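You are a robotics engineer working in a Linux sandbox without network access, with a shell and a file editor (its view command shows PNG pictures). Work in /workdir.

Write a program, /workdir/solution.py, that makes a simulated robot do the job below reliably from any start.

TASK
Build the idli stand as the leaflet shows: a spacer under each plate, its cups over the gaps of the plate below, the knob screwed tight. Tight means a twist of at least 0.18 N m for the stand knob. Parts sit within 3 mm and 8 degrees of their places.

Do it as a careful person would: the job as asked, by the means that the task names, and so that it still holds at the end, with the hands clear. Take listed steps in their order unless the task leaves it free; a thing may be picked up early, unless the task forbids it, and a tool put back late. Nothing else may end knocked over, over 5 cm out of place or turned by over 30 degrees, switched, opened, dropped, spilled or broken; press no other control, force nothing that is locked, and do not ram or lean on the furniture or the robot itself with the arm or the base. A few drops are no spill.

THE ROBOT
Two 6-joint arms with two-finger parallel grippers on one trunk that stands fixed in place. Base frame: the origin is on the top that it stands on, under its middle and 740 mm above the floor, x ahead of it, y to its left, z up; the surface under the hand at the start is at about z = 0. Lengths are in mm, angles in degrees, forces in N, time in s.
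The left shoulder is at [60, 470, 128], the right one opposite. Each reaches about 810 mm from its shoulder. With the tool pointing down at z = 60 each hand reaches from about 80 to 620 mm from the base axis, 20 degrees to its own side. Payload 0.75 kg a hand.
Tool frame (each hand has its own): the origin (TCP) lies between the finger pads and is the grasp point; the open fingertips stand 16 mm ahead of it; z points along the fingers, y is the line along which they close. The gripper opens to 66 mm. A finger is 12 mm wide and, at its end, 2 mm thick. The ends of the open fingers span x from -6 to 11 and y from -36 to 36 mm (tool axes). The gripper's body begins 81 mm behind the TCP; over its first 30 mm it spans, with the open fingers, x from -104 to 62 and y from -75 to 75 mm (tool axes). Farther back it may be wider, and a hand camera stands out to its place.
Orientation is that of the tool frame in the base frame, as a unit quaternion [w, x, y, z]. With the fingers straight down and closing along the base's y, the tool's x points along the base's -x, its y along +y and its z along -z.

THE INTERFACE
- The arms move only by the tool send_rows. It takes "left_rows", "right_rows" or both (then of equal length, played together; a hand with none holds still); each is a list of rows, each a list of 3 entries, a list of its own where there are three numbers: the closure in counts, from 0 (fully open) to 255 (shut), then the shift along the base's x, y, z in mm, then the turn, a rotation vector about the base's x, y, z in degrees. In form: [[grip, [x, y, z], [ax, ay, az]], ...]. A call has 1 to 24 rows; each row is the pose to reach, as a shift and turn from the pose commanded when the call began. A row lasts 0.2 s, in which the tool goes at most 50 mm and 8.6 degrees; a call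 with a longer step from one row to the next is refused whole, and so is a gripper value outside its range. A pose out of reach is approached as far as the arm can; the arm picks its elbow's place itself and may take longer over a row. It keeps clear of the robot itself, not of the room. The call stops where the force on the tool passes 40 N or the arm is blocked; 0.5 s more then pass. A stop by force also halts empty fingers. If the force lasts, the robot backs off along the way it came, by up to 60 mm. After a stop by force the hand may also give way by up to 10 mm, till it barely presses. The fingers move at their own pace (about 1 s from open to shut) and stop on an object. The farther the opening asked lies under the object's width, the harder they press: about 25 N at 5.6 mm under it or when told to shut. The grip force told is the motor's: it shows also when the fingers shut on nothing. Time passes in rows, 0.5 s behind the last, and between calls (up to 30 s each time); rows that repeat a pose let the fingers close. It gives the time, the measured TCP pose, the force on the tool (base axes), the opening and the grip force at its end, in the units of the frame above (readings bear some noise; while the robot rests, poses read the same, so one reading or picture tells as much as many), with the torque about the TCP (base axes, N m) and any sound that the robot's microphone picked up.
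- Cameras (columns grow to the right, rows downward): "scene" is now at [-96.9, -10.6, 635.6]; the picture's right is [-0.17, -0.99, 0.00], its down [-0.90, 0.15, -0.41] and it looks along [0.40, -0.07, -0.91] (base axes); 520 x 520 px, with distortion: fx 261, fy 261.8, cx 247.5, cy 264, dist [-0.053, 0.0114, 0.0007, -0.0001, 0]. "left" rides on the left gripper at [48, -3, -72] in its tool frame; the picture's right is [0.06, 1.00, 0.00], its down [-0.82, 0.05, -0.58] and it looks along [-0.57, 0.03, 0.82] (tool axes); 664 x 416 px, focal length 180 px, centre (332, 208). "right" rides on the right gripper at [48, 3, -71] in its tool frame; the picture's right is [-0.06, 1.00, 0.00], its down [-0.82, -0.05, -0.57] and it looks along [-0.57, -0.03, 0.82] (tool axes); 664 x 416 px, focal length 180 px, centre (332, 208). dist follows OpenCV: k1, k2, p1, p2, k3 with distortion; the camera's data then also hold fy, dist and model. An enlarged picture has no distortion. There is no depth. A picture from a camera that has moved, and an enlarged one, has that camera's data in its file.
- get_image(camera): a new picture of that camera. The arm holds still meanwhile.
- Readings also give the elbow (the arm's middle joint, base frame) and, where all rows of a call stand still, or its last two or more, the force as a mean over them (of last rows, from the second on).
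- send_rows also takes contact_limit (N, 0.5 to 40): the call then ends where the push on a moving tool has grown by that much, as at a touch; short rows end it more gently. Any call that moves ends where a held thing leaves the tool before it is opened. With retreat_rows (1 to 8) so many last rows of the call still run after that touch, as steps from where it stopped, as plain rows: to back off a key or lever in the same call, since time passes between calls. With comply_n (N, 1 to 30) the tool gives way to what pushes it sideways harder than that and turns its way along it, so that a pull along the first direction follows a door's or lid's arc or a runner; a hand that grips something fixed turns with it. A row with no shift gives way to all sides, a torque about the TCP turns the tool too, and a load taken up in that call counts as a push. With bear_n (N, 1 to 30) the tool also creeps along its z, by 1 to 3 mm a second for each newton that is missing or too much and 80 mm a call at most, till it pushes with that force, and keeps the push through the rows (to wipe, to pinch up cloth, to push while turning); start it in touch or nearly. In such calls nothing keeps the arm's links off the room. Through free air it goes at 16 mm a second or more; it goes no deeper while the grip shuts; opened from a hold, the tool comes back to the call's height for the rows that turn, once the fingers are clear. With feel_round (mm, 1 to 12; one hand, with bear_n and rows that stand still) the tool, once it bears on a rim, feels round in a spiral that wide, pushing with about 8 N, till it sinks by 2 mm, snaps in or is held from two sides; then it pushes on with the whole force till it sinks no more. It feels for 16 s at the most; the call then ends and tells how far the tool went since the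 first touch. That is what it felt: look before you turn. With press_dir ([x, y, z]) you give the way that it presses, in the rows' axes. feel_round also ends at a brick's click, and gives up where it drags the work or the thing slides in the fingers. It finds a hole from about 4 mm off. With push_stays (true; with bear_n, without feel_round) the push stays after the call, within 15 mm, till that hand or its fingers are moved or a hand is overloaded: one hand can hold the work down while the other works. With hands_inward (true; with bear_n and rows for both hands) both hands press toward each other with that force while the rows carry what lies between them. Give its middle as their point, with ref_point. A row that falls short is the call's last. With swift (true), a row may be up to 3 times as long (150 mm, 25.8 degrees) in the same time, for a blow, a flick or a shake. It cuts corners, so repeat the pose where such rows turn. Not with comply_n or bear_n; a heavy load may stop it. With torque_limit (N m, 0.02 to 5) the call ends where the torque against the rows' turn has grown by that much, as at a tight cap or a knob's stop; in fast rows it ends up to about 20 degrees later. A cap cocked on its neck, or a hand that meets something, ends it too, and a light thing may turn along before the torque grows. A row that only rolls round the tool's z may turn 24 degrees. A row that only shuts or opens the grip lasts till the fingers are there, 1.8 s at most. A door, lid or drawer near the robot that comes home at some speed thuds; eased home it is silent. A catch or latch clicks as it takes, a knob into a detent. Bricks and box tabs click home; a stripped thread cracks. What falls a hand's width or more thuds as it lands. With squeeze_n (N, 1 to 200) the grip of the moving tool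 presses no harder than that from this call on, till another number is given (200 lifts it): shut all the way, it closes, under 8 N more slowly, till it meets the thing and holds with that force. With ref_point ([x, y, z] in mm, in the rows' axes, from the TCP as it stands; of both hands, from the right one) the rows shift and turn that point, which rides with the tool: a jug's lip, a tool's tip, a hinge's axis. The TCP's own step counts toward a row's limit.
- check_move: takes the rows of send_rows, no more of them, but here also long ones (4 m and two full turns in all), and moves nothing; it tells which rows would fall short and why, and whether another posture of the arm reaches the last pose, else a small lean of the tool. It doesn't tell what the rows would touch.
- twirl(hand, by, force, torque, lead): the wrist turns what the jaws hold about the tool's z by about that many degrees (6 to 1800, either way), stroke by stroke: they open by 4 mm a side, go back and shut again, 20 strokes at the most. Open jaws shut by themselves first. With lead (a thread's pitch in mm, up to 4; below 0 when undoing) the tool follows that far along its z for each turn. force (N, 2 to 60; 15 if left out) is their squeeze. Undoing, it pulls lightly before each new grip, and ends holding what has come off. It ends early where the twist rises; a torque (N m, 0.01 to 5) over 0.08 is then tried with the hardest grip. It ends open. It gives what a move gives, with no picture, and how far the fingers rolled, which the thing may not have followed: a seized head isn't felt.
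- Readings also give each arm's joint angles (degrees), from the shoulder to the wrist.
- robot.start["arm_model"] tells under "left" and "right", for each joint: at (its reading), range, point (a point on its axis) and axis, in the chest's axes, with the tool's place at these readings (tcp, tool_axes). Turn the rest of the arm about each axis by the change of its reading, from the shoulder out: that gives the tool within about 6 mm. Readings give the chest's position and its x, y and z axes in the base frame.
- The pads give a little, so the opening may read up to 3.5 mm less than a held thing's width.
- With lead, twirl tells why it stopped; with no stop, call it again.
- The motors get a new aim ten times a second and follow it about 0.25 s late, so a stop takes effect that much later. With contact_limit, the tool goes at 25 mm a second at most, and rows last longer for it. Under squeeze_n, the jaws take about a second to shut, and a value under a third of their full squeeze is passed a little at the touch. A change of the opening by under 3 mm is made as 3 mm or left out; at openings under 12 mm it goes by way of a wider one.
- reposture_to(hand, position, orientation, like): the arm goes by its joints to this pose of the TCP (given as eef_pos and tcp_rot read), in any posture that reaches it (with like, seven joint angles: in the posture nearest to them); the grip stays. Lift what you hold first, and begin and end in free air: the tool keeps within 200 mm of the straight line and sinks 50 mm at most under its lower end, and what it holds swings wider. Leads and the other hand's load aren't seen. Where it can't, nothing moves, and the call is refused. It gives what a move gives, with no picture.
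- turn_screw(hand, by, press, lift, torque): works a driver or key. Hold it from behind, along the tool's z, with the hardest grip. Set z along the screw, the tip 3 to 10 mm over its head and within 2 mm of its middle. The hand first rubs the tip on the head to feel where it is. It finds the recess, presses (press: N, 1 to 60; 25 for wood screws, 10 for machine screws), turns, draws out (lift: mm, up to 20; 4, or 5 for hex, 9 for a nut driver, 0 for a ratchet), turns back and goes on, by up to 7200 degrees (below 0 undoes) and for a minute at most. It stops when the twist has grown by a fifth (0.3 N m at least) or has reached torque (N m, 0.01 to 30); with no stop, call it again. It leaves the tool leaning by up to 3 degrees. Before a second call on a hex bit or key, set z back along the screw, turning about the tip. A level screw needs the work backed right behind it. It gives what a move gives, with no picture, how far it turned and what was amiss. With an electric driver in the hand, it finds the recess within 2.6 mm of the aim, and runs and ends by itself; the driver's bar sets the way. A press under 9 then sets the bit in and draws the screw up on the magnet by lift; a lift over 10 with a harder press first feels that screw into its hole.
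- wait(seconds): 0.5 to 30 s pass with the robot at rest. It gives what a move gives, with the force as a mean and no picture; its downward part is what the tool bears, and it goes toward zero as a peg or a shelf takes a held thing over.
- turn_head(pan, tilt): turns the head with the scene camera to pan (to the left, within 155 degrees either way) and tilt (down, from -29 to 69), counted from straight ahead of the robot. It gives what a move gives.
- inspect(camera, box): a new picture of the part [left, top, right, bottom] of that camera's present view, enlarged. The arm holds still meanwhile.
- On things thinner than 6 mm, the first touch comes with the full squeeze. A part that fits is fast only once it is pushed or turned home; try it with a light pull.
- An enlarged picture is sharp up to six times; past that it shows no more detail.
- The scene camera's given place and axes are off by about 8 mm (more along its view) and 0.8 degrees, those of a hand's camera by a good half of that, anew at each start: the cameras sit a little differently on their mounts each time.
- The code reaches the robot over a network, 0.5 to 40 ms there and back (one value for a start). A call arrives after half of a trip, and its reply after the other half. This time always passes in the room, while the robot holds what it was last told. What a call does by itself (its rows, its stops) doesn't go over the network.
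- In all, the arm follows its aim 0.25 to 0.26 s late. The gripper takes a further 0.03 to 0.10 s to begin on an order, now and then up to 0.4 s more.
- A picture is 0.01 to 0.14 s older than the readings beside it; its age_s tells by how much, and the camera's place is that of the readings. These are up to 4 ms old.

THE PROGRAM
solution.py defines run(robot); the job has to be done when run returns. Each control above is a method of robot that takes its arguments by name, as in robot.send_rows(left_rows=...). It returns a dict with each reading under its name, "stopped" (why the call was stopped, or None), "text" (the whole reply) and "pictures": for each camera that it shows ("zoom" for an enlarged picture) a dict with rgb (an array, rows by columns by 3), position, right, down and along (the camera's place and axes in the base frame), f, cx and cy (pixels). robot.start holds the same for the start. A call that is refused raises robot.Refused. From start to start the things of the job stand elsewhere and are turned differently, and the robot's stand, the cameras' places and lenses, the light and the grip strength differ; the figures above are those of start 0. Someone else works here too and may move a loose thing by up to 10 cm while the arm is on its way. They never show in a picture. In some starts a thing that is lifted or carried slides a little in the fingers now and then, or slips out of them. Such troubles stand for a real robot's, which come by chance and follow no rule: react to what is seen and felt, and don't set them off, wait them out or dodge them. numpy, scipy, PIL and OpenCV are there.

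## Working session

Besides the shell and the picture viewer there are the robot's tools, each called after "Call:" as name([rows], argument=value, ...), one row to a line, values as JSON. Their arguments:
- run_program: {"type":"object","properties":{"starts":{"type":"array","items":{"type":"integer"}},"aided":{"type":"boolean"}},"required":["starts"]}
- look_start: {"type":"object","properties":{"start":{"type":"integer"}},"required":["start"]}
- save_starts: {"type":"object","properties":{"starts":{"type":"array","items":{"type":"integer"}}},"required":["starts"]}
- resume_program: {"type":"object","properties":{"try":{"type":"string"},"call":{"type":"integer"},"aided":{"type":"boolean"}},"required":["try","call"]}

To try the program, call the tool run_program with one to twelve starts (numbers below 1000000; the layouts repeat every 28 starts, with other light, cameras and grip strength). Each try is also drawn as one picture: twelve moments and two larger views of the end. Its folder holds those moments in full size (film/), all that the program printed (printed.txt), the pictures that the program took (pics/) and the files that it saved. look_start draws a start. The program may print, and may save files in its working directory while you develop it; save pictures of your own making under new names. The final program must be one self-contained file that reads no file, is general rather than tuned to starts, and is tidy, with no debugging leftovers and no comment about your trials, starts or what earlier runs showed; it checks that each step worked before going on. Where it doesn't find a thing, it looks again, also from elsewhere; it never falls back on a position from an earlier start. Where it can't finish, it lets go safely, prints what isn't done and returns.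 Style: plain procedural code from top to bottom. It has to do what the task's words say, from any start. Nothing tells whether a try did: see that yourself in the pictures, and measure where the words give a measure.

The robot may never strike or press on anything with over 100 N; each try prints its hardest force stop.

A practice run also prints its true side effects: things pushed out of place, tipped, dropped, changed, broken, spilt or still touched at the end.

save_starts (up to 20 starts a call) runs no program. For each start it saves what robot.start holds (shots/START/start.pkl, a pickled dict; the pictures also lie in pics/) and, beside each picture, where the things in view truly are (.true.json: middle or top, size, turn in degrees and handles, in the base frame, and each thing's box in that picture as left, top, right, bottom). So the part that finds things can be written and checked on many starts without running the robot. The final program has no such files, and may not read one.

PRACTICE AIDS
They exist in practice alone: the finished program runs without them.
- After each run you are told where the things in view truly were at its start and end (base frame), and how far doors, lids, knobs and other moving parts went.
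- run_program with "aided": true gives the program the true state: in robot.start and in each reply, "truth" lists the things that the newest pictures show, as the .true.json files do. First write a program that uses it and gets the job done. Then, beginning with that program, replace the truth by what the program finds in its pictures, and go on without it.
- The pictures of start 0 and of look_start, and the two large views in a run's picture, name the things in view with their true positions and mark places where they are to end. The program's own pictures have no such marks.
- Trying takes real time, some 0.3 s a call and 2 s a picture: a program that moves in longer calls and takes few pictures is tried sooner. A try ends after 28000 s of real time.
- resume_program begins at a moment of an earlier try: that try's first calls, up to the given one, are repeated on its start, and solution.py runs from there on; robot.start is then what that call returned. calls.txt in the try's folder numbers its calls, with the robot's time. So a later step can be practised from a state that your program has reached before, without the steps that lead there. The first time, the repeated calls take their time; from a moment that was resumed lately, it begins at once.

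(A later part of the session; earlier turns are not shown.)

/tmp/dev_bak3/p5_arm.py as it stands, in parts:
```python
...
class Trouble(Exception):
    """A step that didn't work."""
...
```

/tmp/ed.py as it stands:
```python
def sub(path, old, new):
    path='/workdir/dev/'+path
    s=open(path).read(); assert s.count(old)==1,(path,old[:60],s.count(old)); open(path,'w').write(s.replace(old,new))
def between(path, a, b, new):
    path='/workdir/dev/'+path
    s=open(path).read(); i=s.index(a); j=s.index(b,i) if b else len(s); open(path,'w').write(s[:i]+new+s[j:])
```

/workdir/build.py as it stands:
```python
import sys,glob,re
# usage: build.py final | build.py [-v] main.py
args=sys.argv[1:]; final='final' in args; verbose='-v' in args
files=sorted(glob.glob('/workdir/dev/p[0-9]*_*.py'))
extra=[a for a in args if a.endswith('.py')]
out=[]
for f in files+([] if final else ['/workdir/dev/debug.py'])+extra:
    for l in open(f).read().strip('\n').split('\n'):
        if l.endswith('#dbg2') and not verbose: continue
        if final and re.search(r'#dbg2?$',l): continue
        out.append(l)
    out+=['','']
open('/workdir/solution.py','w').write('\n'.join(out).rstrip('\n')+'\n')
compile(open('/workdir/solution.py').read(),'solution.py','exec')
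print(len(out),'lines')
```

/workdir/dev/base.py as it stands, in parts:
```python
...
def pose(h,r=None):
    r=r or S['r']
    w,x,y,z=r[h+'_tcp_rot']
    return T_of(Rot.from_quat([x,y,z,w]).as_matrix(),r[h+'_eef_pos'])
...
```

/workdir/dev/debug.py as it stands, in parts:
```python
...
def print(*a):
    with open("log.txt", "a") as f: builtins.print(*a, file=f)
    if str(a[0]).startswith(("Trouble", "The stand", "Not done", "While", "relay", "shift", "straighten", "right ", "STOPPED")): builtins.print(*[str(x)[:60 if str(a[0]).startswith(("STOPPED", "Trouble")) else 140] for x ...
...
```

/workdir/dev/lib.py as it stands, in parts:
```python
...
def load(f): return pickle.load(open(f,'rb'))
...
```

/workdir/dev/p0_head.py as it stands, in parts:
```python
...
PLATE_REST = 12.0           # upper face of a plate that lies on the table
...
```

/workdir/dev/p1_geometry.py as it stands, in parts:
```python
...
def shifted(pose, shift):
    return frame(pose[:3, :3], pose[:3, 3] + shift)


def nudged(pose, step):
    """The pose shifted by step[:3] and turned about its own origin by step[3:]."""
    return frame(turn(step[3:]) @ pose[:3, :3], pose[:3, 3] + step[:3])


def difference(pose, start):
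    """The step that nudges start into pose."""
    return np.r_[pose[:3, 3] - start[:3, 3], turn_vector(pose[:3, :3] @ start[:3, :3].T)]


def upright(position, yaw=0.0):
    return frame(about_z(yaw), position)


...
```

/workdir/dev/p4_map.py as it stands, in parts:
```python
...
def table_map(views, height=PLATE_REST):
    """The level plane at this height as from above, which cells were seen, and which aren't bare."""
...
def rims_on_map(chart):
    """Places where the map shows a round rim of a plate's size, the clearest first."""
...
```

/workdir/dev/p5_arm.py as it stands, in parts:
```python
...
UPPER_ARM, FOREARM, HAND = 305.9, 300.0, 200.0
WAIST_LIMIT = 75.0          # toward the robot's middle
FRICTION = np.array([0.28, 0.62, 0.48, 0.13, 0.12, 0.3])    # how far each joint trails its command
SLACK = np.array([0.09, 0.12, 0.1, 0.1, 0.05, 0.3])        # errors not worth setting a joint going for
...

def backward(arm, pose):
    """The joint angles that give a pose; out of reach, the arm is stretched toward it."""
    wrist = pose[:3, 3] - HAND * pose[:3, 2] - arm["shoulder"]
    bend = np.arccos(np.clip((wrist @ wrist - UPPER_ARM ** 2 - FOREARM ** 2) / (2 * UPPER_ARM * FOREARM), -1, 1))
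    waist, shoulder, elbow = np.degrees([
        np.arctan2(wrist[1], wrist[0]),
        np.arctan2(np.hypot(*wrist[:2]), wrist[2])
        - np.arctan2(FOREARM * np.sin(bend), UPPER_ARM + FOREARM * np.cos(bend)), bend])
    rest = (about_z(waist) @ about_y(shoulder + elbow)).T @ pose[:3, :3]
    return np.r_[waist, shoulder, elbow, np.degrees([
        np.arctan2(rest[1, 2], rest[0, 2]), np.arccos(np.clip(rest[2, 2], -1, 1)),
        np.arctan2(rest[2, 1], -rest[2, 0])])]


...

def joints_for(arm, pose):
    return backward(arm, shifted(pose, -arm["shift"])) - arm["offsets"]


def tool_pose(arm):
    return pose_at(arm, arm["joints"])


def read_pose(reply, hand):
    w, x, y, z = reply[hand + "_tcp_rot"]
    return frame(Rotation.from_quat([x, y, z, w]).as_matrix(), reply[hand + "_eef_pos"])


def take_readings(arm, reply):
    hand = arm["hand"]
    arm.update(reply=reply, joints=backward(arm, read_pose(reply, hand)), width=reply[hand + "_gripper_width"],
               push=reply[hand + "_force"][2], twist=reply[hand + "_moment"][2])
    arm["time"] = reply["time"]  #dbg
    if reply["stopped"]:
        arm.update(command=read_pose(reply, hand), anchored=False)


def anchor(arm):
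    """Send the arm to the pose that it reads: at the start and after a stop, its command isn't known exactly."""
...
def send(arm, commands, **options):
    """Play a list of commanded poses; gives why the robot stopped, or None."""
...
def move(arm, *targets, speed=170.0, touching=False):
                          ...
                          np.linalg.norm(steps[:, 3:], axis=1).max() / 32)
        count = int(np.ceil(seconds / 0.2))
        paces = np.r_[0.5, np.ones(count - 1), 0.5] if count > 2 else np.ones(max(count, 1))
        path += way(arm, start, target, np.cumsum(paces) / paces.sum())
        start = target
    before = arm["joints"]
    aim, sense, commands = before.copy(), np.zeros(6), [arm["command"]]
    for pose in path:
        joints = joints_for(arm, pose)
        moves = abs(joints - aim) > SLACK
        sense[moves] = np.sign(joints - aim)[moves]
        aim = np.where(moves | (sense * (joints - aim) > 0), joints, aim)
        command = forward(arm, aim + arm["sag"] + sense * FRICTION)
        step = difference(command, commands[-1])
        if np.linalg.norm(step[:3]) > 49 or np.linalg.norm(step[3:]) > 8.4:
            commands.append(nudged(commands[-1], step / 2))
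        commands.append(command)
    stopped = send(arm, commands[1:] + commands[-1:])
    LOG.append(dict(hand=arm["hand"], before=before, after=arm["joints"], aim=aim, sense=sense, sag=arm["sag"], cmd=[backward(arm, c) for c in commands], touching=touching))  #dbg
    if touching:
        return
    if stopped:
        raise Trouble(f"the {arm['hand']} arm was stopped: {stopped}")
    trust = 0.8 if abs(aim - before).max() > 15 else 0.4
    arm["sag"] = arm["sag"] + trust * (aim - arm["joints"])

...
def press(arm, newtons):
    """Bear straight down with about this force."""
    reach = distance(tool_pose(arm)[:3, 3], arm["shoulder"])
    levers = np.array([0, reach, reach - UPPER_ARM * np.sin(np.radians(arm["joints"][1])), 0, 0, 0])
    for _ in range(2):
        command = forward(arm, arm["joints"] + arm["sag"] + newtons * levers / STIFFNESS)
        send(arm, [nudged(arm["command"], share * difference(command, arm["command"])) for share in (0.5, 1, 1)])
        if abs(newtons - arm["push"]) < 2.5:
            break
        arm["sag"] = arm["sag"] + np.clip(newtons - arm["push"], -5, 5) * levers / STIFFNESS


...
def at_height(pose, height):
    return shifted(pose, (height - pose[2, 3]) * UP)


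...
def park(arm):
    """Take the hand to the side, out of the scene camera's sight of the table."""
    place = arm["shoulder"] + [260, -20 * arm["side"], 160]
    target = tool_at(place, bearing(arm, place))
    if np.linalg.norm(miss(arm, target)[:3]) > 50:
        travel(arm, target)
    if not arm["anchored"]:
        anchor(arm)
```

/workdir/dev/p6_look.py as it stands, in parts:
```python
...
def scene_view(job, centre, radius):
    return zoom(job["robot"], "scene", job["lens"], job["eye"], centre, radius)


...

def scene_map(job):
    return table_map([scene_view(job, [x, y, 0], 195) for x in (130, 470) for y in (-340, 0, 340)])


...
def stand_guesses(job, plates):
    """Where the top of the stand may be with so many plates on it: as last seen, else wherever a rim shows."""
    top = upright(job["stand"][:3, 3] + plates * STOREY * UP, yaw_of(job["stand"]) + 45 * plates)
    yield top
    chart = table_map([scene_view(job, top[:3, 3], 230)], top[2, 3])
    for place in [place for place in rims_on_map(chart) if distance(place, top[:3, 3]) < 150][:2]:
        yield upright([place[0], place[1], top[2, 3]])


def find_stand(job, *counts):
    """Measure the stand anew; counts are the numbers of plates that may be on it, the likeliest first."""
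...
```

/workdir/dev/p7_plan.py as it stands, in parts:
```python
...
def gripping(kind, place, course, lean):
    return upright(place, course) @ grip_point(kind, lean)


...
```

```bash
cd /workdir && grep -n " 422.1 s\| 432.6 s" runs/038_start261/calls.txt; grep -n " 471.4 s\| 472.2 s" runs/038_start281/calls.txt; grep -n "OUT OF" -B6 runs/038_start289/log.txt | cut -c1-160; sed -n 340,359p runs/038_start281/log.txt | cut -c1-160; sed -n 379,395p runs/038_start281/log.txt | cut -c1-200
cat > solution.py <<'EOF'
import numpy as np
def run(robot):
    r = robot.start
    print([k for k in r])
    def show(r):
        t = r["text"]
        print([l for l in t.split("\n") if not l.startswith(("left_", "chest", "head"))], r["stopped"])
    show(r)
    z = [0, 0, 0]
    show(robot.send_rows(right_rows=[[0, [45 * i, 0, 0], z] for i in range(1, 12)]))
    show(robot.send_rows(right_rows=[[0, z, z]] * 3))
    show(robot.send_rows(right_rows=[[0, [-25 * i, 0, 0], z] for i in range(1, 5)]))
    show(robot.send_rows(right_rows=[[0, [45 * i, 0, 0], z] for i in (1, 2, 3, 4, 5, 4, 3, 2, 1, 0, 0)]))
    show(robot.send_rows(right_rows=[[0, z, z]] * 3))
    c = robot.check_move(right_rows=[[0, [45 * i, 0, 0], z] for i in (1, 2, 3, 4, 5, 4, 3, 2, 1, 0, 0)])
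    print(c.keys(), c["text"])
EOF
```

```text
381:381 422.1 s send_rows
386:386 432.6 s send_rows
397:397 471.4 s send_rows
398:398 472.2 s send_rows
323-  saw plate [-0.1   0.39  0.05] 0.04
324-  above [ 0.3 -0.4 -7.7  0.  -0.1  0.2]
325-     k163_plate (0.5, 6)
326-     k164_plate (0.5, 6)
327-     k165_plate (0.5, 6)
328-  held plate 19.8 [ 0.46 -0.57  0.46 -0.2   0.   -5.66]
329:OUT OF REACH time: 407.8
--
335-left_gripper_force: 0.1
336-left_joint angles: [5.0, -20.3, 0.0, 99.3, -2.4, 100.6, 3.4]
337-left_elbow: [12.1, 473.9, 429.9]
338-right_eef
339-STOPPED stopped in row 4 (right hand): the held thing left the tool; the comma [ 367. -122.  109.] plate
340-Trouble: the right arm was stopped: stopped in row 4 (right hand): the held thing left the tool; the commanded pose is now the measured one
341:OUT OF REACH time: 412.1
  down [-0.32  0.08  0.42 -0.02 -0.11  0.18]
     k171_plate (0.73, 12)
  stand [218.7  48.4 131.7] 55.7 0.08 12 0.73
     k172_knob None
  knob gap -2.0 0.13
  askew -0.0
CHECKPOINT c382 call 382
  rests knob [0.98, 0.58, 0.48, 0.41]
     k173_resting (np.float64(0.98), None)
  examined knob 0 [ 5.  2. -0.] 0
relay knob right 30 42 95 [390.   0.   0.] 3.4
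     k174_knob (np.float64(0.52), None)
  saw knob [-1.4  -0.91  3.25] 0.15
     k175_knob (np.float64(0.53), None)
  saw knob [-0.96 -1.42  2.45] 0.18
  above [ 0.7  0.3 -8.   0.3  0.3 -0.4]
     k176_knob (np.float64(0.46), None)
     k177_knob (np.float64(0.42), None)
     k178_knob None
  held knob 30.3 [ 0.18  0.02  0.69  0.25 -0.3  -0.  ]
r
Trouble: row 1 steps farther than a row can; nothing moved
CHECKPOINT t401 call 401
Trouble: row 1 steps farther than a row can; nothing moved
CHECKPOINT t402 call 402
Trouble: row 1 steps farther than a row can; nothing moved
CHECKPOINT t403 call 403
Trouble: row 1 steps farther than a row can; nothing moved
CHECKPOINT t404 call 404
Trouble: row 1 steps farther than a row can; nothing moved
CHECKPOINT t405 call 405
Trouble: row 1 steps farther than a row can; nothing moved
CHECKPOINT t406 call 406
Trouble: row 1 steps farther than a row can; nothing moved
CHECKPOINT t407 call 407
Trouble: row 1 steps farther than a row can; nothing moved
CHECKPOINT t408 call 408
```

Call:
run_program(starts=[0])

```text
start 0: the program ran to its end; ended at 7 s after 6 calls; force stops 0; side effects: none; picture: runs/040_start0/film.png
truly, at the start (base frame, mm): idli stand base middle [202.0, -70.0, 79.0], turned -103.0 degrees; spacer middle [364.0, 172.0, 8.0], turned -82.0 degrees; idli plate middle [115.0, 168.0, 13.0], turned 97.0 degrees; spacer middle [300.0, 254.0, 8.0], turned 66.0 degrees; idli plate middle [232.0, -314.0, 13.0], turned -140.0 degrees; spacer middle [254.0, 93.0, 8.0], turned -25.0 degrees; idli plate middle [511.0, -255.0, 13.0], turned -75.0 degrees; stand knob middle [356.0, 13.0, 17.0], turned -24.0 degrees; leaflet middle [564.0, 126.0, 133.0], turned -90.0 degrees
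truly, at the end (base frame, mm): idli stand base middle [202.0, -70.0, 79.0], turned -103.0 degrees; spacer middle [364.0, 172.0, 8.0], turned -82.0 degrees; idli plate middle [115.0, 168.0, 13.0], turned 97.0 degrees; spacer middle [300.0, 254.0, 8.0], turned 66.0 degrees; idli plate middle [232.0, -314.0, 13.0], turned -140.0 degrees; spacer middle [254.0, 93.0, 8.0], turned -25.0 degrees; idli plate middle [511.0, -255.0, 13.0], turned -75.0 degrees; stand knob middle [356.0, 13.0, 17.0], turned -24.0 degrees; leaflet middle [564.0, 126.0, 133.0], turned -90.0 degrees
 'right_gripper_force: 0.1', 'right_joint angles: [23.2, 34.9, 0.0, 20.9, -0.1, 125.3, 23.7]', 'right_elbow: [263.1, -383.0, 339.9]', 'right hand out of reach, approached as far as the arm can: row 5 (row 5: joint 5 at its end (1 is at the shoulder); short by 43.0 mm and 0.0 degrees)', "right joints allow a turn about the tool's z of: [150.0, -190.0]"] None
['time: 2.8', 'right_eef_pos: [487.7, -287.2, 308.7]', 'right_tcp_rot: [-0.008, 0.005, 1.0, -0.004]', 'right_force: [-2.4, -1.4, -1.8]', 'right_mean force: [-2.92, -1.14, -1.94]', 'right_moment: [-0.01, -0.05, -0.03]', 'right_gripper_width: 65.9', 'right_gripper_force: 0.0', 'right_joint angles: [23.2, 35.0, 0.0, 20.8, -0.1, 125.4, 23.7]', 'right_elbow: [263.1, -383.0, 339.9]', "right joints allow a turn about the tool's z of: [150.0, -190.0]"] None
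['time: 4.2', 'right_eef_pos: [392.0, -287.1, 304.6]', 'right_tcp_rot: [-0.011, 0.002, 1.0, -0.006]', 'right_force: [2.0, 1.1, 1.6]', 'right_moment: [-0.03, 0.0, 0.03]', 'right_gripper_width: 65.9', 'right_gripper_force: 0.1', 'right_joint angles: [28.8, 7.2, 0.0, 66.1, 0.0, 108.1, 29.0]', 'right_elbow: [144.9, -423.0, 418.0]', "right joints allow a turn about the tool's z of: [140.0, -200.0]"] None
['time: 5.4', 'right_eef_pos: [490.8, -287.4, 305.8]', 'right_tcp_rot: [-0.009, 0.005, 1.0, -0.004]', 'right_force: [-2.8, -1.0, -1.5]', 'right_moment: [0.0, -0.02, -0.01]', 'right_gripper_width: 65.9', 'right_gripper_force: 0.1', 'right_joint angles: [23.0, 36.1, 0.0, 19.3, -0.1, 125.7, 23.5]', 'right_elbow: [266.9, -382.1, 335.0]', 'right hand out of reach, approached as far as the arm can: row 3 (row 3: joint 5 at its end (1 is at the shoulder); short by 32.0 mm and 0.0 degrees)', "right joints allow a turn about the tool's z of: [150.0, -190.0]"] None
['time: 6.5', 'right_eef_pos: [490.8, -287.4, 305.9]', 'right_tcp_rot: [-0.009, 0.005, 1.0, -0.004]', 'right_force: [-2.8, -0.8, -1.7]', 'right_mean force: [-2.67, -0.98, -1.6]', 'right_moment: [-0.02, -0.04, -0.05]', 'right_gripper_width: 65.9', 'right_gripper_force: 0.0', 'right_joint angles: [23.0, 36.2, 0.0, 19.2, -0.1, 125.8, 23.5]', 'right_elbow: [266.9, -382.1, 335.0]', "right joints allow a turn about the tool's z of: [150.0, -190.0]"] None
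dict_keys(['stopped', 'text', 'right hand would fall short', 'pictures']) right hand would fall short: row 1, 2, 3, 4, 5, 6, 7, 8, 9 (row 1: joint 5 at its end (1 is at the shoulder); short by 43.0 mm and 0.0 degrees; another posture of the arm reaches the last pose)
```

```bash
cd /workdir && cat dev/lib.py; python3 - <<'EOF'
import pickle,glob
f=sorted(glob.glob('/workdir/shots/*/start.pkl'))[0]
s=pickle.load(open(f,'rb'))
for h in ('left','right'): print(h,s['arm_model'][h]['range'])
EOF
cat > /tmp/t21.py <<'EOF'
exec(open('/workdir/dev/lib.py').read())
import pickle
np.set_printoptions(suppress=True, linewidth=200)
j=pickle.load(open('/workdir/runs/038_start261/c371.job','rb')); a=j['arms'][1]
for pl,c,l in (([-5,-243,12],15,-37),([340,-90,12],-6,-37)):
    g=gripping('plate',pl,c,l)
    for h in (30,100,150,205): print(pl,h,joints_for(a,at_height(g,h)).round())
j=pickle.load(open('/workdir/runs/038_start281/c382.job','rb')); a=j['arms'][1]
for pl,c,l in (([555,-25,0],42,30),([390,0,0],95,30)):
    g=gripping('knob',pl,c,l)
    for h in (30,100,150,205): print(pl,h,joints_for(a,at_height(g,h)).round())
EOF
python3 /tmp/t21.py
```

```text
import glob,pickle,json,time,sys,os
for _f in sorted(glob.glob('/workdir/dev/p[0-9]*_*.py')): exec(compile(open(_f).read(),_f,'exec'))
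np.set_printoptions(precision=2,suppress=True,linewidth=170)
def load(f): return pickle.load(open(f,'rb'))
def getpic(f):
    if f.endswith('pkl'): return load(f)['pic']
    p=json.load(open(f[:-3]+'json')); p['rgb']=cv2.imread(f)[...,::-1].copy(); return p
def draw(view,items,k=1):
    im=cv2.resize(view['rgb'][...,::-1].astype(np.uint8),None,fx=k,fy=k,interpolation=cv2.INTER_CUBIC)
    for pose,edges,hit in items:
        for i,u in enumerate(project(view,apply(pose,edges[:,:3]))):
            if abs(u).max()<5000: cv2.circle(im,tuple(np.round((u*k+(k-1)/2)*16).astype(int)),12,(0,0,255) if hit is None or hit[i]>.4 else (255,100,0),-1,cv2.LINE_AA,4)
    return im
def grid(ims,cols,out,scale=1):
    h=max(i.shape[0] for i in ims); w=max(i.shape[1] for i in ims); M=np.zeros(((len(ims)+cols-1)//cols*h,cols*w,3),np.uint8)
    for k,i in enumerate(ims): r,c=divmod(k,cols); M[r*h:r*h+i.shape[0],c*w:c*w+i.shape[1]]=i
    cv2.imwrite(out,cv2.resize(M,None,fx=scale,fy=scale,interpolation=cv2.INTER_AREA))
def keep(*a): pass
left [[-175.0, 175.0], [-104.0, 70.0], [0.0, 0.0], [2.0, 178.0], [-175.0, 175.0], [-105.0, 126.0], [-175.0, 175.0]]
right [[-175.0, 175.0], [-104.0, 70.0], [0.0, 0.0], [2.0, 178.0], [-175.0, 175.0], [-105.0, 126.0], [-175.0, 175.0]]
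[-5, -243, 12] 30 [ 74.  15. 126.  35.  67.  37.]
[-5, -243, 12] 100 [ 74.   4. 121.  32.  80.  46.]
[-5, -243, 12] 150 [ 74.  -1. 115.  32.  90.  52.]
[-5, -243, 12] 205 [ 74.  -4. 107.  32.  99.  58.]
[340, -90, 12] 30 [ 41.  62.  45.  27. 102.  46.]
[340, -90, 12] 100 [ 41.  58.  38.  28. 111.  51.]
[340, -90, 12] 150 [ 41.  57.  29.  30. 120.  55.]
[340, -90, 12] 205 [ 41.  65.   4.  37. 134.  67.]
[555, -25, 0] 30 [42. 63. 40.  0. 47.  1.]
[555, -25, 0] 100 [42. 60. 31.  0. 58.  1.]
[555, -25, 0] 150 [42. 62. 19.  0. 69.  1.]
[555, -25, 0] 205 [42. 67. -0.  0. 84.  1.]
[390, 0, 0] 30 [ 47.  49.  66.  30.  48. -64.]
[390, 0, 0] 100 [ 47.  44.  60.  27.  57. -58.]
[390, 0, 0] 150 [ 47.  42.  54.  25.  65. -54.]
[390, 0, 0] 205 [ 47.  42.  44.  23.  74. -50.]
```

```bash
cd /workdir && cat dev/p4_map.py; cat /tmp/ed.py
```

```text
# ---------------------------------------------------------------- a map of the table

MAP_CORNER, MAP_SIZE, MAP_STEP = np.array([-110.0, -600.0]), (435, 600), 2.0


def map_place(cell):
    """The point of the map's plane at a cell (row, column)."""
    flat = MAP_CORNER + MAP_STEP * np.asarray(cell, float)
    return np.concatenate([flat, np.full_like(flat[..., :1], PLATE_REST)], -1)


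MAP_POINTS = map_place(np.stack(np.meshgrid(*map(np.arange, MAP_SIZE), indexing="ij"), -1))
BEYOND_REACH = (MAP_POINTS[..., 0] > 680) | (abs(MAP_POINTS[..., 1]) > 560)


def on_map(mask, place, margin=20):
    """Whether a mask of the map's cells covers a place, or something near it."""
    return mask[apart(MAP_POINTS, [place]) < margin].any()


def table_map(views, height=PLATE_REST):
    """The level plane at this height as from above, which cells were seen, and which aren't bare."""
    image, finest = np.zeros((*MAP_SIZE, 3), np.float32), np.zeros(MAP_SIZE)
    for view in views:
        local = apply(inverse(view["pose"]), MAP_POINTS + (height - PLATE_REST) * UP)
        pixels = project(view, local)
        fineness = view["f"] / np.linalg.norm(local, axis=-1) * inside(view, pixels)
        better = fineness > finest
        image[better] = sample(cv2.GaussianBlur(view["rgb"], (0, 0), 0.8), pixels)[better]
        finest[better] = fineness[better]
    seen = finest > 0
    tone = np.log(image + 8)
    light = tone.mean(2)
    hue = tone - light[..., None]
    middle = seen & (abs(MAP_POINTS[..., 0] - 300) < 280) & (abs(MAP_POINTS[..., 1]) < 400)
    hues = hue[middle if middle.any() else seen]
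    colourful = np.linalg.norm(hues, axis=1)
    table_hue = np.median(hues[colourful >= np.percentile(colourful, 35)], 0)
    likeness = hue @ table_hue / (table_hue @ table_hue)
    bare = (seen & (likeness > 0.7)).astype(np.float32)
    around = ((cv2.blur(light * bare, (41, 41)) + 0.01 * np.median(light[bare > 0]))
              / (cv2.blur(bare, (41, 41)) + 0.01))
    brightness = np.exp(light - around)
    return {"image": image, "seen": seen, "brightness": brightness,
            "taken": seen & ((likeness < 0.6) | (brightness < 0.55))}


def rims_on_map(chart):
    """Places where the map shows a round rim of a plate's size, the clearest first."""
    field = edge_field(chart["image"], cv2.erode(chart["seen"].astype(np.uint8), np.ones((5, 5))), 1.3)
    half = 48
    row, column = np.mgrid[-half:half + 1, -half:half + 1]
    ring = abs(np.hypot(row, column) * MAP_STEP - PLATE_RADIUS - 1) < 2
    angle = 2 * np.arctan2(row, column)
    stencil = np.stack([np.cos(angle) * ring, np.sin(angle) * ring], -1) / ring.sum()
    padded = np.pad(field, ((half, half), (half, half), (0, 0)))
    scores = cv2.matchTemplate(padded, stencil.astype(np.float32), cv2.TM_CCORR)
    places = []
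    while scores.max() > 0.15 and len(places) < 7:
        place = map_place(np.unravel_index(scores.argmax(), MAP_SIZE))
        print("rim", place.round(), round(float(scores.max()), 2))  #dbg2
        scores[np.linalg.norm(MAP_POINTS - place, axis=-1) < 60] = 0
        places.append(place)
    return places


def leaflet_on_map(chart):
    """The ends of the leaflet's front foot (left, right), or None."""
    white = (chart["taken"] & (chart["brightness"] > 1.25)).astype(np.uint8)
    white = cv2.morphologyEx(white, cv2.MORPH_CLOSE, np.ones((5, 5)))
    outlines = cv2.findContours(cv2.morphologyEx(white, cv2.MORPH_OPEN, np.ones((7, 7))),
                                cv2.RETR_EXTERNAL, cv2.CHAIN_APPROX_NONE)[0]
    feet = []
    for outline in outlines:
        corners = map_place(cv2.approxPolyDP(outline, 4, True)[:, 0, ::-1])
        for a, b in zip(corners, np.roll(corners, -1, 0)):
            if 250 < distance(a, b) < 480 and abs(a[1] - b[1]) > 2 * abs(a[0] - b[0]):
                feet.append(np.array([a, b] if a[1] > b[1] else [b, a]))
    return min(feet, key=lambda foot: foot[:, 0].sum(), default=None)


def specks_on_map(chart, covered):
    """Small things on the map as (kind, place), the likeliest first."""
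    taken = cv2.morphologyEx((chart["taken"] & ~covered).astype(np.uint8), cv2.MORPH_CLOSE, np.ones((3, 3)))
    count, labels, stats, centres = cv2.connectedComponentsWithStats(taken)
    specks = []
    for label in range(1, count):
        area, length = stats[label, 4] * MAP_STEP ** 2, stats[label, 2:4].max() * MAP_STEP
        if not (80 < area < 2600 and 10 < length < 85):
            continue
        cells = (labels == label).astype(np.uint8)
        halo = cv2.dilate(cells, np.ones((11, 11))) > cv2.dilate(cells, np.ones((3, 3)))
        alone = 1 - (chart["taken"] | ~chart["seen"])[halo].mean()
        black = np.median(chart["brightness"][cells > 0]) < 0.65 and area > 600
        misfit = abs(np.log(area / (1200 if black else 280)))
        print("speck", map_place(centres[label, ::-1]).round(), area, length, round(alone, 2), np.median(chart["brightness"][cells > 0]).round(2))  #dbg2
        if alone > 0.5 and misfit < 1.1:
            specks.append((misfit - 3 * alone, "knob" if black else "spacer", map_place(centres[label, ::-1])))
    return [speck[1:] for speck in sorted(specks, key=lambda speck: speck[0])]

def sub(path, old, new):
    path='/workdir/dev/'+path
    s=open(path).read(); assert s.count(old)==1,(path,old[:60],s.count(old)); open(path,'w').write(s.replace(old,new))
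def between(path, a, b, new):
    path='/workdir/dev/'+path
    s=open(path).read(); i=s.index(a); j=s.index(b,i) if b else len(s); open(path,'w').write(s[:i]+new+s[j:])
```

```bash
cd /workdir && cat dev/p8b_fallen.py
```

```text
# ---------------------------------------------------------------- parts that have fallen on or against others

SLANTS = [about_z(angle) @ about_y(tilt) for tilt in range(0, 66, 8)
          for angle in np.linspace(0, 360, np.clip(tilt, 1, 24), endpoint=False)]
ATTITUDES = [about_z(137.5 * k) @ about_y(np.degrees(np.arccos(1 - (k + 0.5) / 80))) for k in range(160)]
HAND_FACES = ConvexHull(HAND_POINTS).equations
OPENINGS = {"plate": 66, "spacer": 34, "knob": 50}      # narrow enough to dip into a cup


def slanted_rims(chart, eye, top):
    """Poses at which the map shows a plate's rim, at any slant, on the table or on the stand's top."""
    field = edge_field(chart["image"], cv2.erode(chart["seen"].astype(np.uint8), np.ones((5, 5))), 1.5)
    near = cv2.dilate(chart["taken"].astype(np.uint8), np.ones((9, 9))) & ~BEYOND_REACH
    marks = MAP_POINTS[::2, ::2][near[::2, ::2] > 0]
    best, poses = np.zeros(len(marks)), np.tile(np.eye(4), (len(marks), 1, 1))
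    for slant in SLANTS:
        sine = np.hypot(*slant[:2, 2])
        on_rim = 3.5 + PLATE_RADIUS * sine
        for height, reach in ((max(on_rim, PLATE_REST + CUP_CIRCLE * sine), np.inf), (top[2] + on_rim, 70)):
            centres = on_level(eye, marks, height)
            which = np.flatnonzero((apart(centres, [top]) < reach) & (unit(eye - centres) @ slant[:, 2] > 0.33))
            if not len(which):
                continue
            rims = on_level(eye, centres[which, None] + RIM_EDGES[::4, :3] @ slant.T, PLATE_REST)
            cells = (rims[..., :2] - MAP_CORNER) / MAP_STEP
            x, y = unit(np.roll(cells, 1, 1) - np.roll(cells, -1, 1)).transpose(2, 0, 1)
            found = sample(field, cells[..., ::-1])
            scores = (found[..., 0] * (x * x - y * y) - found[..., 1] * 2 * x * y).mean(1)
            better = which[scores > best[which]]
            best[which] = np.maximum(best[which], scores)
            poses[better, :3, :3], poses[better, :3, 3] = slant, centres[better]
    places = []
    while best.max() > 0.2 and len(places) < 20:
        pose = poses[best.argmax()]
        print("  slanted", pose[:3, 3].round(), round(tilt_of(pose)), best.max().round(2))  #dbg
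        places += [pose, nudged(pose, np.r_[0, 0, 0, 180 * unit(eye - pose[:3, 3])])]      # both look alike
        best[apart(marks, [marks[best.argmax()]]) < 40] = 0
    return [pose for pose in places if tilt_of(pose) < 70]


def caught_on_map(job, chart, eye, look):
    """A plate that leans on something or has slid under the stand's rim, or None; look(guess) looks closer."""
    top = top_plate(job)[:3, 3]
    for guess in slanted_rims(chart, eye[:3, 3], top):
        fit = look(guess, yaw_spread=44, lean=6, depth=0.09)
        if fit and fit["holes"] >= 2:
            pose, away = fit["place"], distance(fit["place"][:3, 3], top)
            print("  caught?", pose[:3, 3].round(), round(tilt_of(pose)), round(away))  #dbg
            if (away > 10 and tilt_of(pose) > 4) or (pose[2, 3] < 20 and away < 2 * PLATE_RADIUS + 4):
                return {"kind": "plate", "pose": pose}
    return None


def caught_plate(job):
    """Look for such a plate with the scene camera and, while a plate is missing, behind the stand with the hands."""
    plate = caught_on_map(job, scene_map(job), job["eye"], partial(plate_from_scene, job))
    for arm in job["arms"]:
        view = look_from_above(job, arm, behind_stand(job)) if not plate and missing(job, "plate") > 0 else None
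        if view:
            plate = caught_on_map(job, table_map([view]), view["pose"], partial(plate_from_hand, arm))
            park(arm)
    return plate


def lying_on_plate(points, kind):
    """Where the middle of a spacer or knob is that lies over these points of a plate's face."""
    dip = np.sqrt(np.maximum(CUP_CURVE ** 2 - apart(points, CUPS) ** 2, 0)) - CUP_CURVE + CUP_DEPTH
    return points + (SIZES[kind][0] - np.maximum(dip, 0))[..., None] * UP


def blot_on_plate(view, plate, kind, post):
    """The point of a plate's face with signs of a spacer (fine detail) or the knob (darkness), or None.

    plate is the plate's pose in the camera's frame, post is the height of the rod that stands out of it.
    """
    image, clear = rectify(view, plate, 100, 0.5)
    points = np.mgrid[0:1, -100:100.1:0.5, -100:100.1:0.5][::-1, 0].transpose(1, 2, 0)
    eye, radii, tone = inverse(plate)[:3, 3], np.linalg.norm(points, axis=2), np.log(image.mean(2) + 25)
    clear &= radii < 82
    if kind == "spacer":
        signs = np.minimum(abs(cv2.GaussianBlur(tone, (0, 0), 0.8) - cv2.GaussianBlur(tone, (0, 0), 1.6)) * 25, 1)
        clear &= (apart(points, HOLES) > 3.5) & (abs(apart(points, CUPS) - CUP_RADIUS) > 1.8)
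        for height, radius in ((HUB_TOP, HUB_RADIUS + 2), (post, 2 * ROD_RADIUS)):
            clear &= apart(points, on_level(eye, np.arange(0, height + 1, 2)[:, None] * UP, 0)) > radius
    else:
        signs = np.clip((np.median(tone[clear]) - tone) / 1.5, 0, 1)
    disc = cv2.getStructuringElement(cv2.MORPH_ELLIPSE, (int(4.4 * SIZES[kind][0]) | 1,) * 2)
    total, share = (cv2.filter2D(np.float32(part), -1, disc / disc.sum()) for part in (signs * clear, clear))
    cells = on_level(eye, lying_on_plate(points, kind), 0)[..., :2] * 2 + 200
    scores = sample(total / np.maximum(share, 0.5) ** 0.7, cells) * (radii > 19) * (radii < 81)
    print("  blot", kind, scores.max().round(2))  #dbg
    return points.reshape(-1, 3)[scores.argmax()] if scores.max() > 0.3 else None


def middle_near(view, plate, kind, point):
    """The middle of a spacer or knob that lies on a plate near point, in the plate's frame.

    As glare and mirror images can mislead the outline's fit, it is only followed halfway.
    """
    model, measure, _ = MATCHERS[kind]
    radius, height = SIZES[kind]
    middles = lying_on_plate(point + np.mgrid[-8:9, -8:9, 0:1].reshape(3, -1).T * radius / 9, kind)
    scores = []
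    for attitude in ATTITUDES:
        pose = plate @ frame(attitude, point - attitude[:, 2] * height / 2)
        if kind == "knob" or pose[:3, 2] @ pose[:3, 3] < 0:
            scores.append(measure(view, pose, model(pose)[::2], (middles - point) @ plate[:3, :3].T))
    return (middles[np.max(scores, 0).argmax()] + middles[len(middles) // 2]) / 2


def stray_part(job):
    """The knob or a spacer that lies on the stand or, where one is missing, on a loose plate; or None."""
    kinds = [kind for kind, wanted in (("knob", job["knob"] == "loose"), ("spacer", job["spacers"] < 3)) if wanted]
    hosts = [(top_plate(job), ROD_TOP - job["plates"] * STOREY)] if kinds else []
    if any(missing(job, kind) > 0 for kind in kinds):
        hosts += [(thing["pose"], 0) for thing in job["things"] if thing["kind"] == "plate"]
    for guess, post in hosts:
        view = scene_view(job, guess[:3, 3], 100)
        fit = sight(find_plate, view, guess, depth=0.03)
        for kind in kinds if fit else []:
            point = blot_on_plate(view, fit["pose"], kind, post)
            if point is not None:
                middle = apply(fit["place"], middle_near(view, fit["pose"], kind, point))
                return {"kind": kind, "pose": upright(middle), "host": fit["place"]}
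    return None


def post_gap(tool, top, radius):
    """The gap between the hand, on its way down to a pose, and an upright post."""
    points = apply(inverse(tool), top - np.arange(0, 200, 5)[:, None] * UP)
    return (points @ HAND_FACES[:, :3].T + HAND_FACES[:, 3]).max(1).min() - radius


def plan_rescue(job, thing):
    """A way to take a plate by its hub, or a spacer or knob by its middle, to a free spot; or None."""
    kind, place, host = thing["kind"], thing["pose"][:3, 3], thing.get("host", thing["pose"])
    slant, around = frame(align(UP, thing["pose"][:3, 2]), place), obstacles(job)
    columns = around[apart(around, [host[:3, 3]]) > 10]
    posts = [(rod_tip(job), ROD_RADIUS)]
    if kind != "plate" and "host" in thing:
        posts.append((apply(host, HUB_TOP * UP), HUB_RADIUS))

    def grip(course, lean):
        return gripping(kind, [0, 0, 0], course, lean) if kind == "plate" else tool_at([0, 0, 0], course, lean) @ PINCH

    picks = []
    for arm in job["arms"]:
        for lean in ALL_LEANS:
            for course in courses(arm, place):
                grasp = slant @ grip(course, lean)
                gap = min(post_gap(grasp, *post) for post in posts)
                cost = cost_of(job, arm, grasp, columns, FIRST_LOOK) if gap > 3 else np.inf
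                picks.append((cost + (lean / 25) ** 2 + (max(20 - gap, 0) / 6) ** 2, arm, lean, grasp))
    spots = [spot + (0 if kind == "plate" else SIZES[kind][0] + 2) * UP for spot in free_spots(job, thing)]
    for price, arm, lean, grasp in sorted(picks, key=lambda pick: pick[0])[:12:3]:
        ends = [shifted(grip(course, lean), spot) for spot in spots for course in courses(arm, spot)[3::3]]
        prices = [cost_of(job, arm, end, around, CARRY_HEIGHT) + distance(end[:3, 3], MIDDLE) / 150
                  + 30 / max(room_at(job, end[:3, 3], SIZES[kind][0], around), 1) for end in ends]
        if np.isfinite(price + min(prices, default=np.inf)):
            print("right rescue", kind, arm["hand"], lean, place.round(), round(tilt_of(slant)), round(price, 1), ends[np.argmin(prices)][:3, 3].round(), round(min(prices), 1))  #dbg
            return {"arm": arm, "thing": thing, "grasp": grasp, "end": ends[np.argmin(prices)]}
    return None


def way_out(job, plate):
    """The shift that frees a caught plate: out from under the stand's rim, or up and off the stand."""
    top, place, normal = top_plate(job)[:3, 3], plate[:3, 3], plate[:3, 2]
    outward, overlap = unit((place - top) * [1, 1, 0]), 2 * PLATE_RADIUS + 5 - distance(place, top)
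    if overlap > 0 and (top + PLATE_RADIUS * outward - place) @ normal > 10 and distance(place, top) > PLATE_RADIUS:
        return overlap * outward
    return 8 * outward + 25 * UP


def rescue(job, plan):
    """Take a fallen part to a free spot; the plate that it lies on, or is, guides the hand."""
    arm, thing, grasp, kind = plan["arm"], plan["thing"], plan["grasp"], plan["thing"]["kind"]
    pose, host = thing["pose"], thing["pose"] if kind == "plate" else thing.get("host")
    arm["grip"] = int(grip_for(OPENINGS[kind]))
    for rise, spread in ((FIRST_LOOK, 16), (35, 7)):
        travel(arm, shifted(grasp, rise * UP), 240)
        seen = None if host is None else part_from_hand(arm, "plate", host, spread, lean=3)
        if seen is not None:
            print("  host", difference(seen, host).round(1))  #dbg
            pose, grasp, host = (seen @ inverse(host) @ each for each in (pose, grasp, host))
    pick_up(arm, grasp, kind if kind == "plate" else "stray", pose, 4)
    freed = shifted(tool_pose(arm), way_out(job, pose) if kind == "plate" else 25 * UP)
    move(arm, freed, speed=30, touching=True)
    move(arm, at_height(freed, max(freed[2, 3], 240)), speed=100)
    home = plan["end"] @ arm["load"]["held"]
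    if kind == "plate":
        look_at_load(arm)
        home = upright([*home[:2, 3], PLATE_REST], yaw_of(plan["end"] @ arm["load"]["held"]))
    arm["load"]["home"] = home
    set_down(arm, home)
    park(arm)
    survey(job)
```

```bash
cd /workdir && cp -r dev /tmp/dev_bak7 && cat > /tmp/e7.py <<'EOF'
exec(open('/tmp/ed.py').read())
f='p5_arm.py'
sub(f,'''FRICTION = np.array(''','''JOINT_ENDS = np.array([170, 80, 164, 170, 124.5, 170])      # a little inside each joint's range
LEAST_BEND = 11.0           # of the elbow: a straight arm is hard to steer
FRICTION = np.array(''')
sub(f,'''def backward(arm, pose):
    """The joint angles that give a pose; out of reach, the arm is stretched toward it."""
    wrist = pose[:3, 3] - HAND * pose[:3, 2] - arm["shoulder"]
    bend = np.arccos(np.clip((wrist @ wrist - UPPER_ARM ** 2 - FOREARM ** 2) / (2 * UPPER_ARM * FOREARM), -1, 1))
''','''def backward(arm, pose, least_bend=0.0):
    """The joint angles that give a pose; out of reach, the arm is stretched toward it."""
    wrist = pose[:3, 3] - HAND * pose[:3, 2] - arm["shoulder"]
    cosine = (wrist @ wrist - UPPER_ARM ** 2 - FOREARM ** 2) / (2 * UPPER_ARM * FOREARM)
    bend = max(np.arccos(np.clip(cosine, -1, 1)), np.radians(least_bend))
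''')
sub(f,'''def joints_for(arm, pose):
    return backward(arm, shifted(pose, -arm["shift"])) - arm["offsets"]''','''def joints_for(arm, pose, least_bend=0.0):
    return backward(arm, shifted(pose, -arm["shift"]), least_bend) - arm["offsets"]''')
sub(f,'''def take_readings(arm, reply):
    hand''','''def take_readings(arm, reply):
    """Note a reply's readings; gives why the call ended early, or None."""
    hand''')
sub(f,'''    if reply["stopped"]:
        arm.update(command=read_pose(reply, hand), anchored=False)
''','''    stopped = reply["stopped"] or ("a row was out of reach" if "out of reach" in reply["text"] else None)
    if stopped:
        arm.update(command=read_pose(reply, hand), anchored=False)
    return stopped
''')
between(f,'''        take_readings(arm, reply)
        if "ound" in''','''    return None


def way''','''        stopped = take_readings(arm, reply)
        if "ound" in reply["text"]: print("SOUND", [l for l in reply["text"].split("\\n") if "ound" in l])  #dbg
        if "out of reach" in reply["text"]: print("OUT OF REACH", [l for l in reply["text"].split("\\n") if "out of reach" in l], arm["joints"].round())  #dbg
        if stopped:
            print("STOPPED", stopped[:70], tool_pose(arm)[:3, 3].round(), arm["load"] and arm["load"]["kind"])  #dbg
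            return stopped
''')
sub(f,'''        joints = joints_for(arm, pose)
        moves''','''        joints = np.clip(joints_for(arm, pose, LEAST_BEND), -JOINT_ENDS, JOINT_ENDS)
        moves''')
sub(f,'''        step = difference(command, commands[-1])
        if np.linalg.norm(step[:3]) > 49 or np.linalg.norm(step[3:]) > 8.4:
            commands.append(nudged(commands[-1], step / 2))
        commands.append(command)
''','''        last, step = commands[-1], difference(command, commands[-1])
        rows = 1 + int(max(np.linalg.norm(step[:3]) / 49, np.linalg.norm(step[3:]) / 8.4))
        commands += [nudged(last, step * (row + 1) / rows) for row in range(rows)]
''')
sub(f,'''        send(arm, [nudged(arm["command"], share * difference(command, arm["command"])) for share in (0.5, 1, 1)])
''','''        step = difference(command, arm["command"])
        if send(arm, [nudged(arm["command"], share * step) for share in (0.5, 1, 1)]):
            raise Trouble(f"the {arm['hand']} arm was stopped while it bore down")
''')
sub(f,'''    take_readings(arm, reply)
    return reply["stopped"]
''','''    return take_readings(arm, reply)
''')
sub(f,'''    if not arm["anchored"]:
        anchor(arm)''','''    if not arm["anchored"] or abs(arm["sag"]).max() > 3:
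        print("  anchor", arm["hand"], arm["anchored"], arm["sag"].round(1))  #dbg
        anchor(arm)''')
f='p6_look.py'
sub(f,'''def scene_map(job):
    return table_map([scene_view(job, [x, y, 0], 195) for x in (130, 470) for y in (-340, 0, 340)])''','''def scene_map(job, height=PLATE_REST):
    return table_map([scene_view(job, [x, y, 0], 195) for x in (130, 470) for y in (-340, 0, 340)], height)''')
sub(f,'''        yield upright([place[0], place[1], top[2, 3]])
''','''        yield upright([place[0], place[1], top[2, 3]])
    for place in rims_on_map(scene_map(job, top[2, 3]))[:4]:
        yield upright([place[0], place[1], top[2, 3]])
''')
EOF
python3 /tmp/e7.py && python3 build.py dev/x16.py && grep -h "axis" runs/03[0-4]_*/log.txt | awk '{print}' | sed -n 1,24p | cut -c1-100
```

```text
2263 lines
  axis [1.3 0.3 0.4] 0.0 8 tcp [  0.9   2.3 182.1]
  axis [-0.2  0.1  0.1] 0.1 9 tcp [ -0.6   0.1 148.1]
  axis [-0.8 -0.4  0.1] 0.0 9 tcp [ -0.3  -1.1 145.7]
  axis [-0.7  0.7  0. ] 0.0 9 tcp [ -0.6  -2.2 147.9]
  axis [ 0.1 -0.1  0.1] 0.0 8 tcp [ -0.8  -2.1 146.2]
  axis [ 0.1 -0.  -0. ] -0.0 9 tcp [ -0.5  -1.4 150. ]
  axis [-0.1 -0.1 -0.1] -0.0 9 tcp [ -0.2   1.1 147.6]
  axis [ 0.3 -0.  -0.3] -0.5 8 tcp [  0.7  -3.6 154. ]
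  axis [-0.5 -0.1  0.4] -0.1 10 tcp [  1.6  -3.2 182.4]
  axis [ 0.4 -0.  -0.1] 0.1 8 tcp [  1.8  -1.1 151.3]
  axis [-0.2  0.2 -0.1] -0.0 9 tcp [  0.7   0.4 150.8]
  axis [0.1 0.6 0.2] -0.0 8 tcp [  1.4  -0.1 146.9]
  axis [-0.2 -0.1 -0.2] 0.1 10 tcp [ -0.7   2.3 150.1]
  axis [-0.7  0.3 -0. ] 0.0 9 tcp [ -0.3   1.4 147.2]
  axis [-1.6  0.5  0.2] 0.2 9 tcp [  0.9   0.4 149.1]
  axis [-0.   0.8 -0.3] -0.2 10 tcp [ -1.1   1.6 155.5]
  axis [-0.3  0.8 -0.1] 0.0 10 tcp [  1.4  -0.6 183.7]
  axis [-0.1 -0.2 -0.2] -0.0 8 tcp [ -1.2  -1.1 150. ]
  axis [-0. -0. -0.] 0.1 8 tcp [  0.1  -0.4 149.7]
  axis [ 0.6  1.5 -0.1] -0.1 9 tcp [ -0.4   1.5 146.7]
  axis [-0.3 -0.   0. ] -0.2 9 tcp [  0.3   0.3 150.2]
  axis [0.6 0.5 0.1] 0.0 9 tcp [ -0.2  -0.7 154.4]
  axis [-0.1 -0.4  0. ] -0.0 9 tcp [ -0.8  -0.3 142. ]
  axis [-0.1 -1.9 -0.3] 0.2 10 tcp [  2.4  -2.4 158. ]
```

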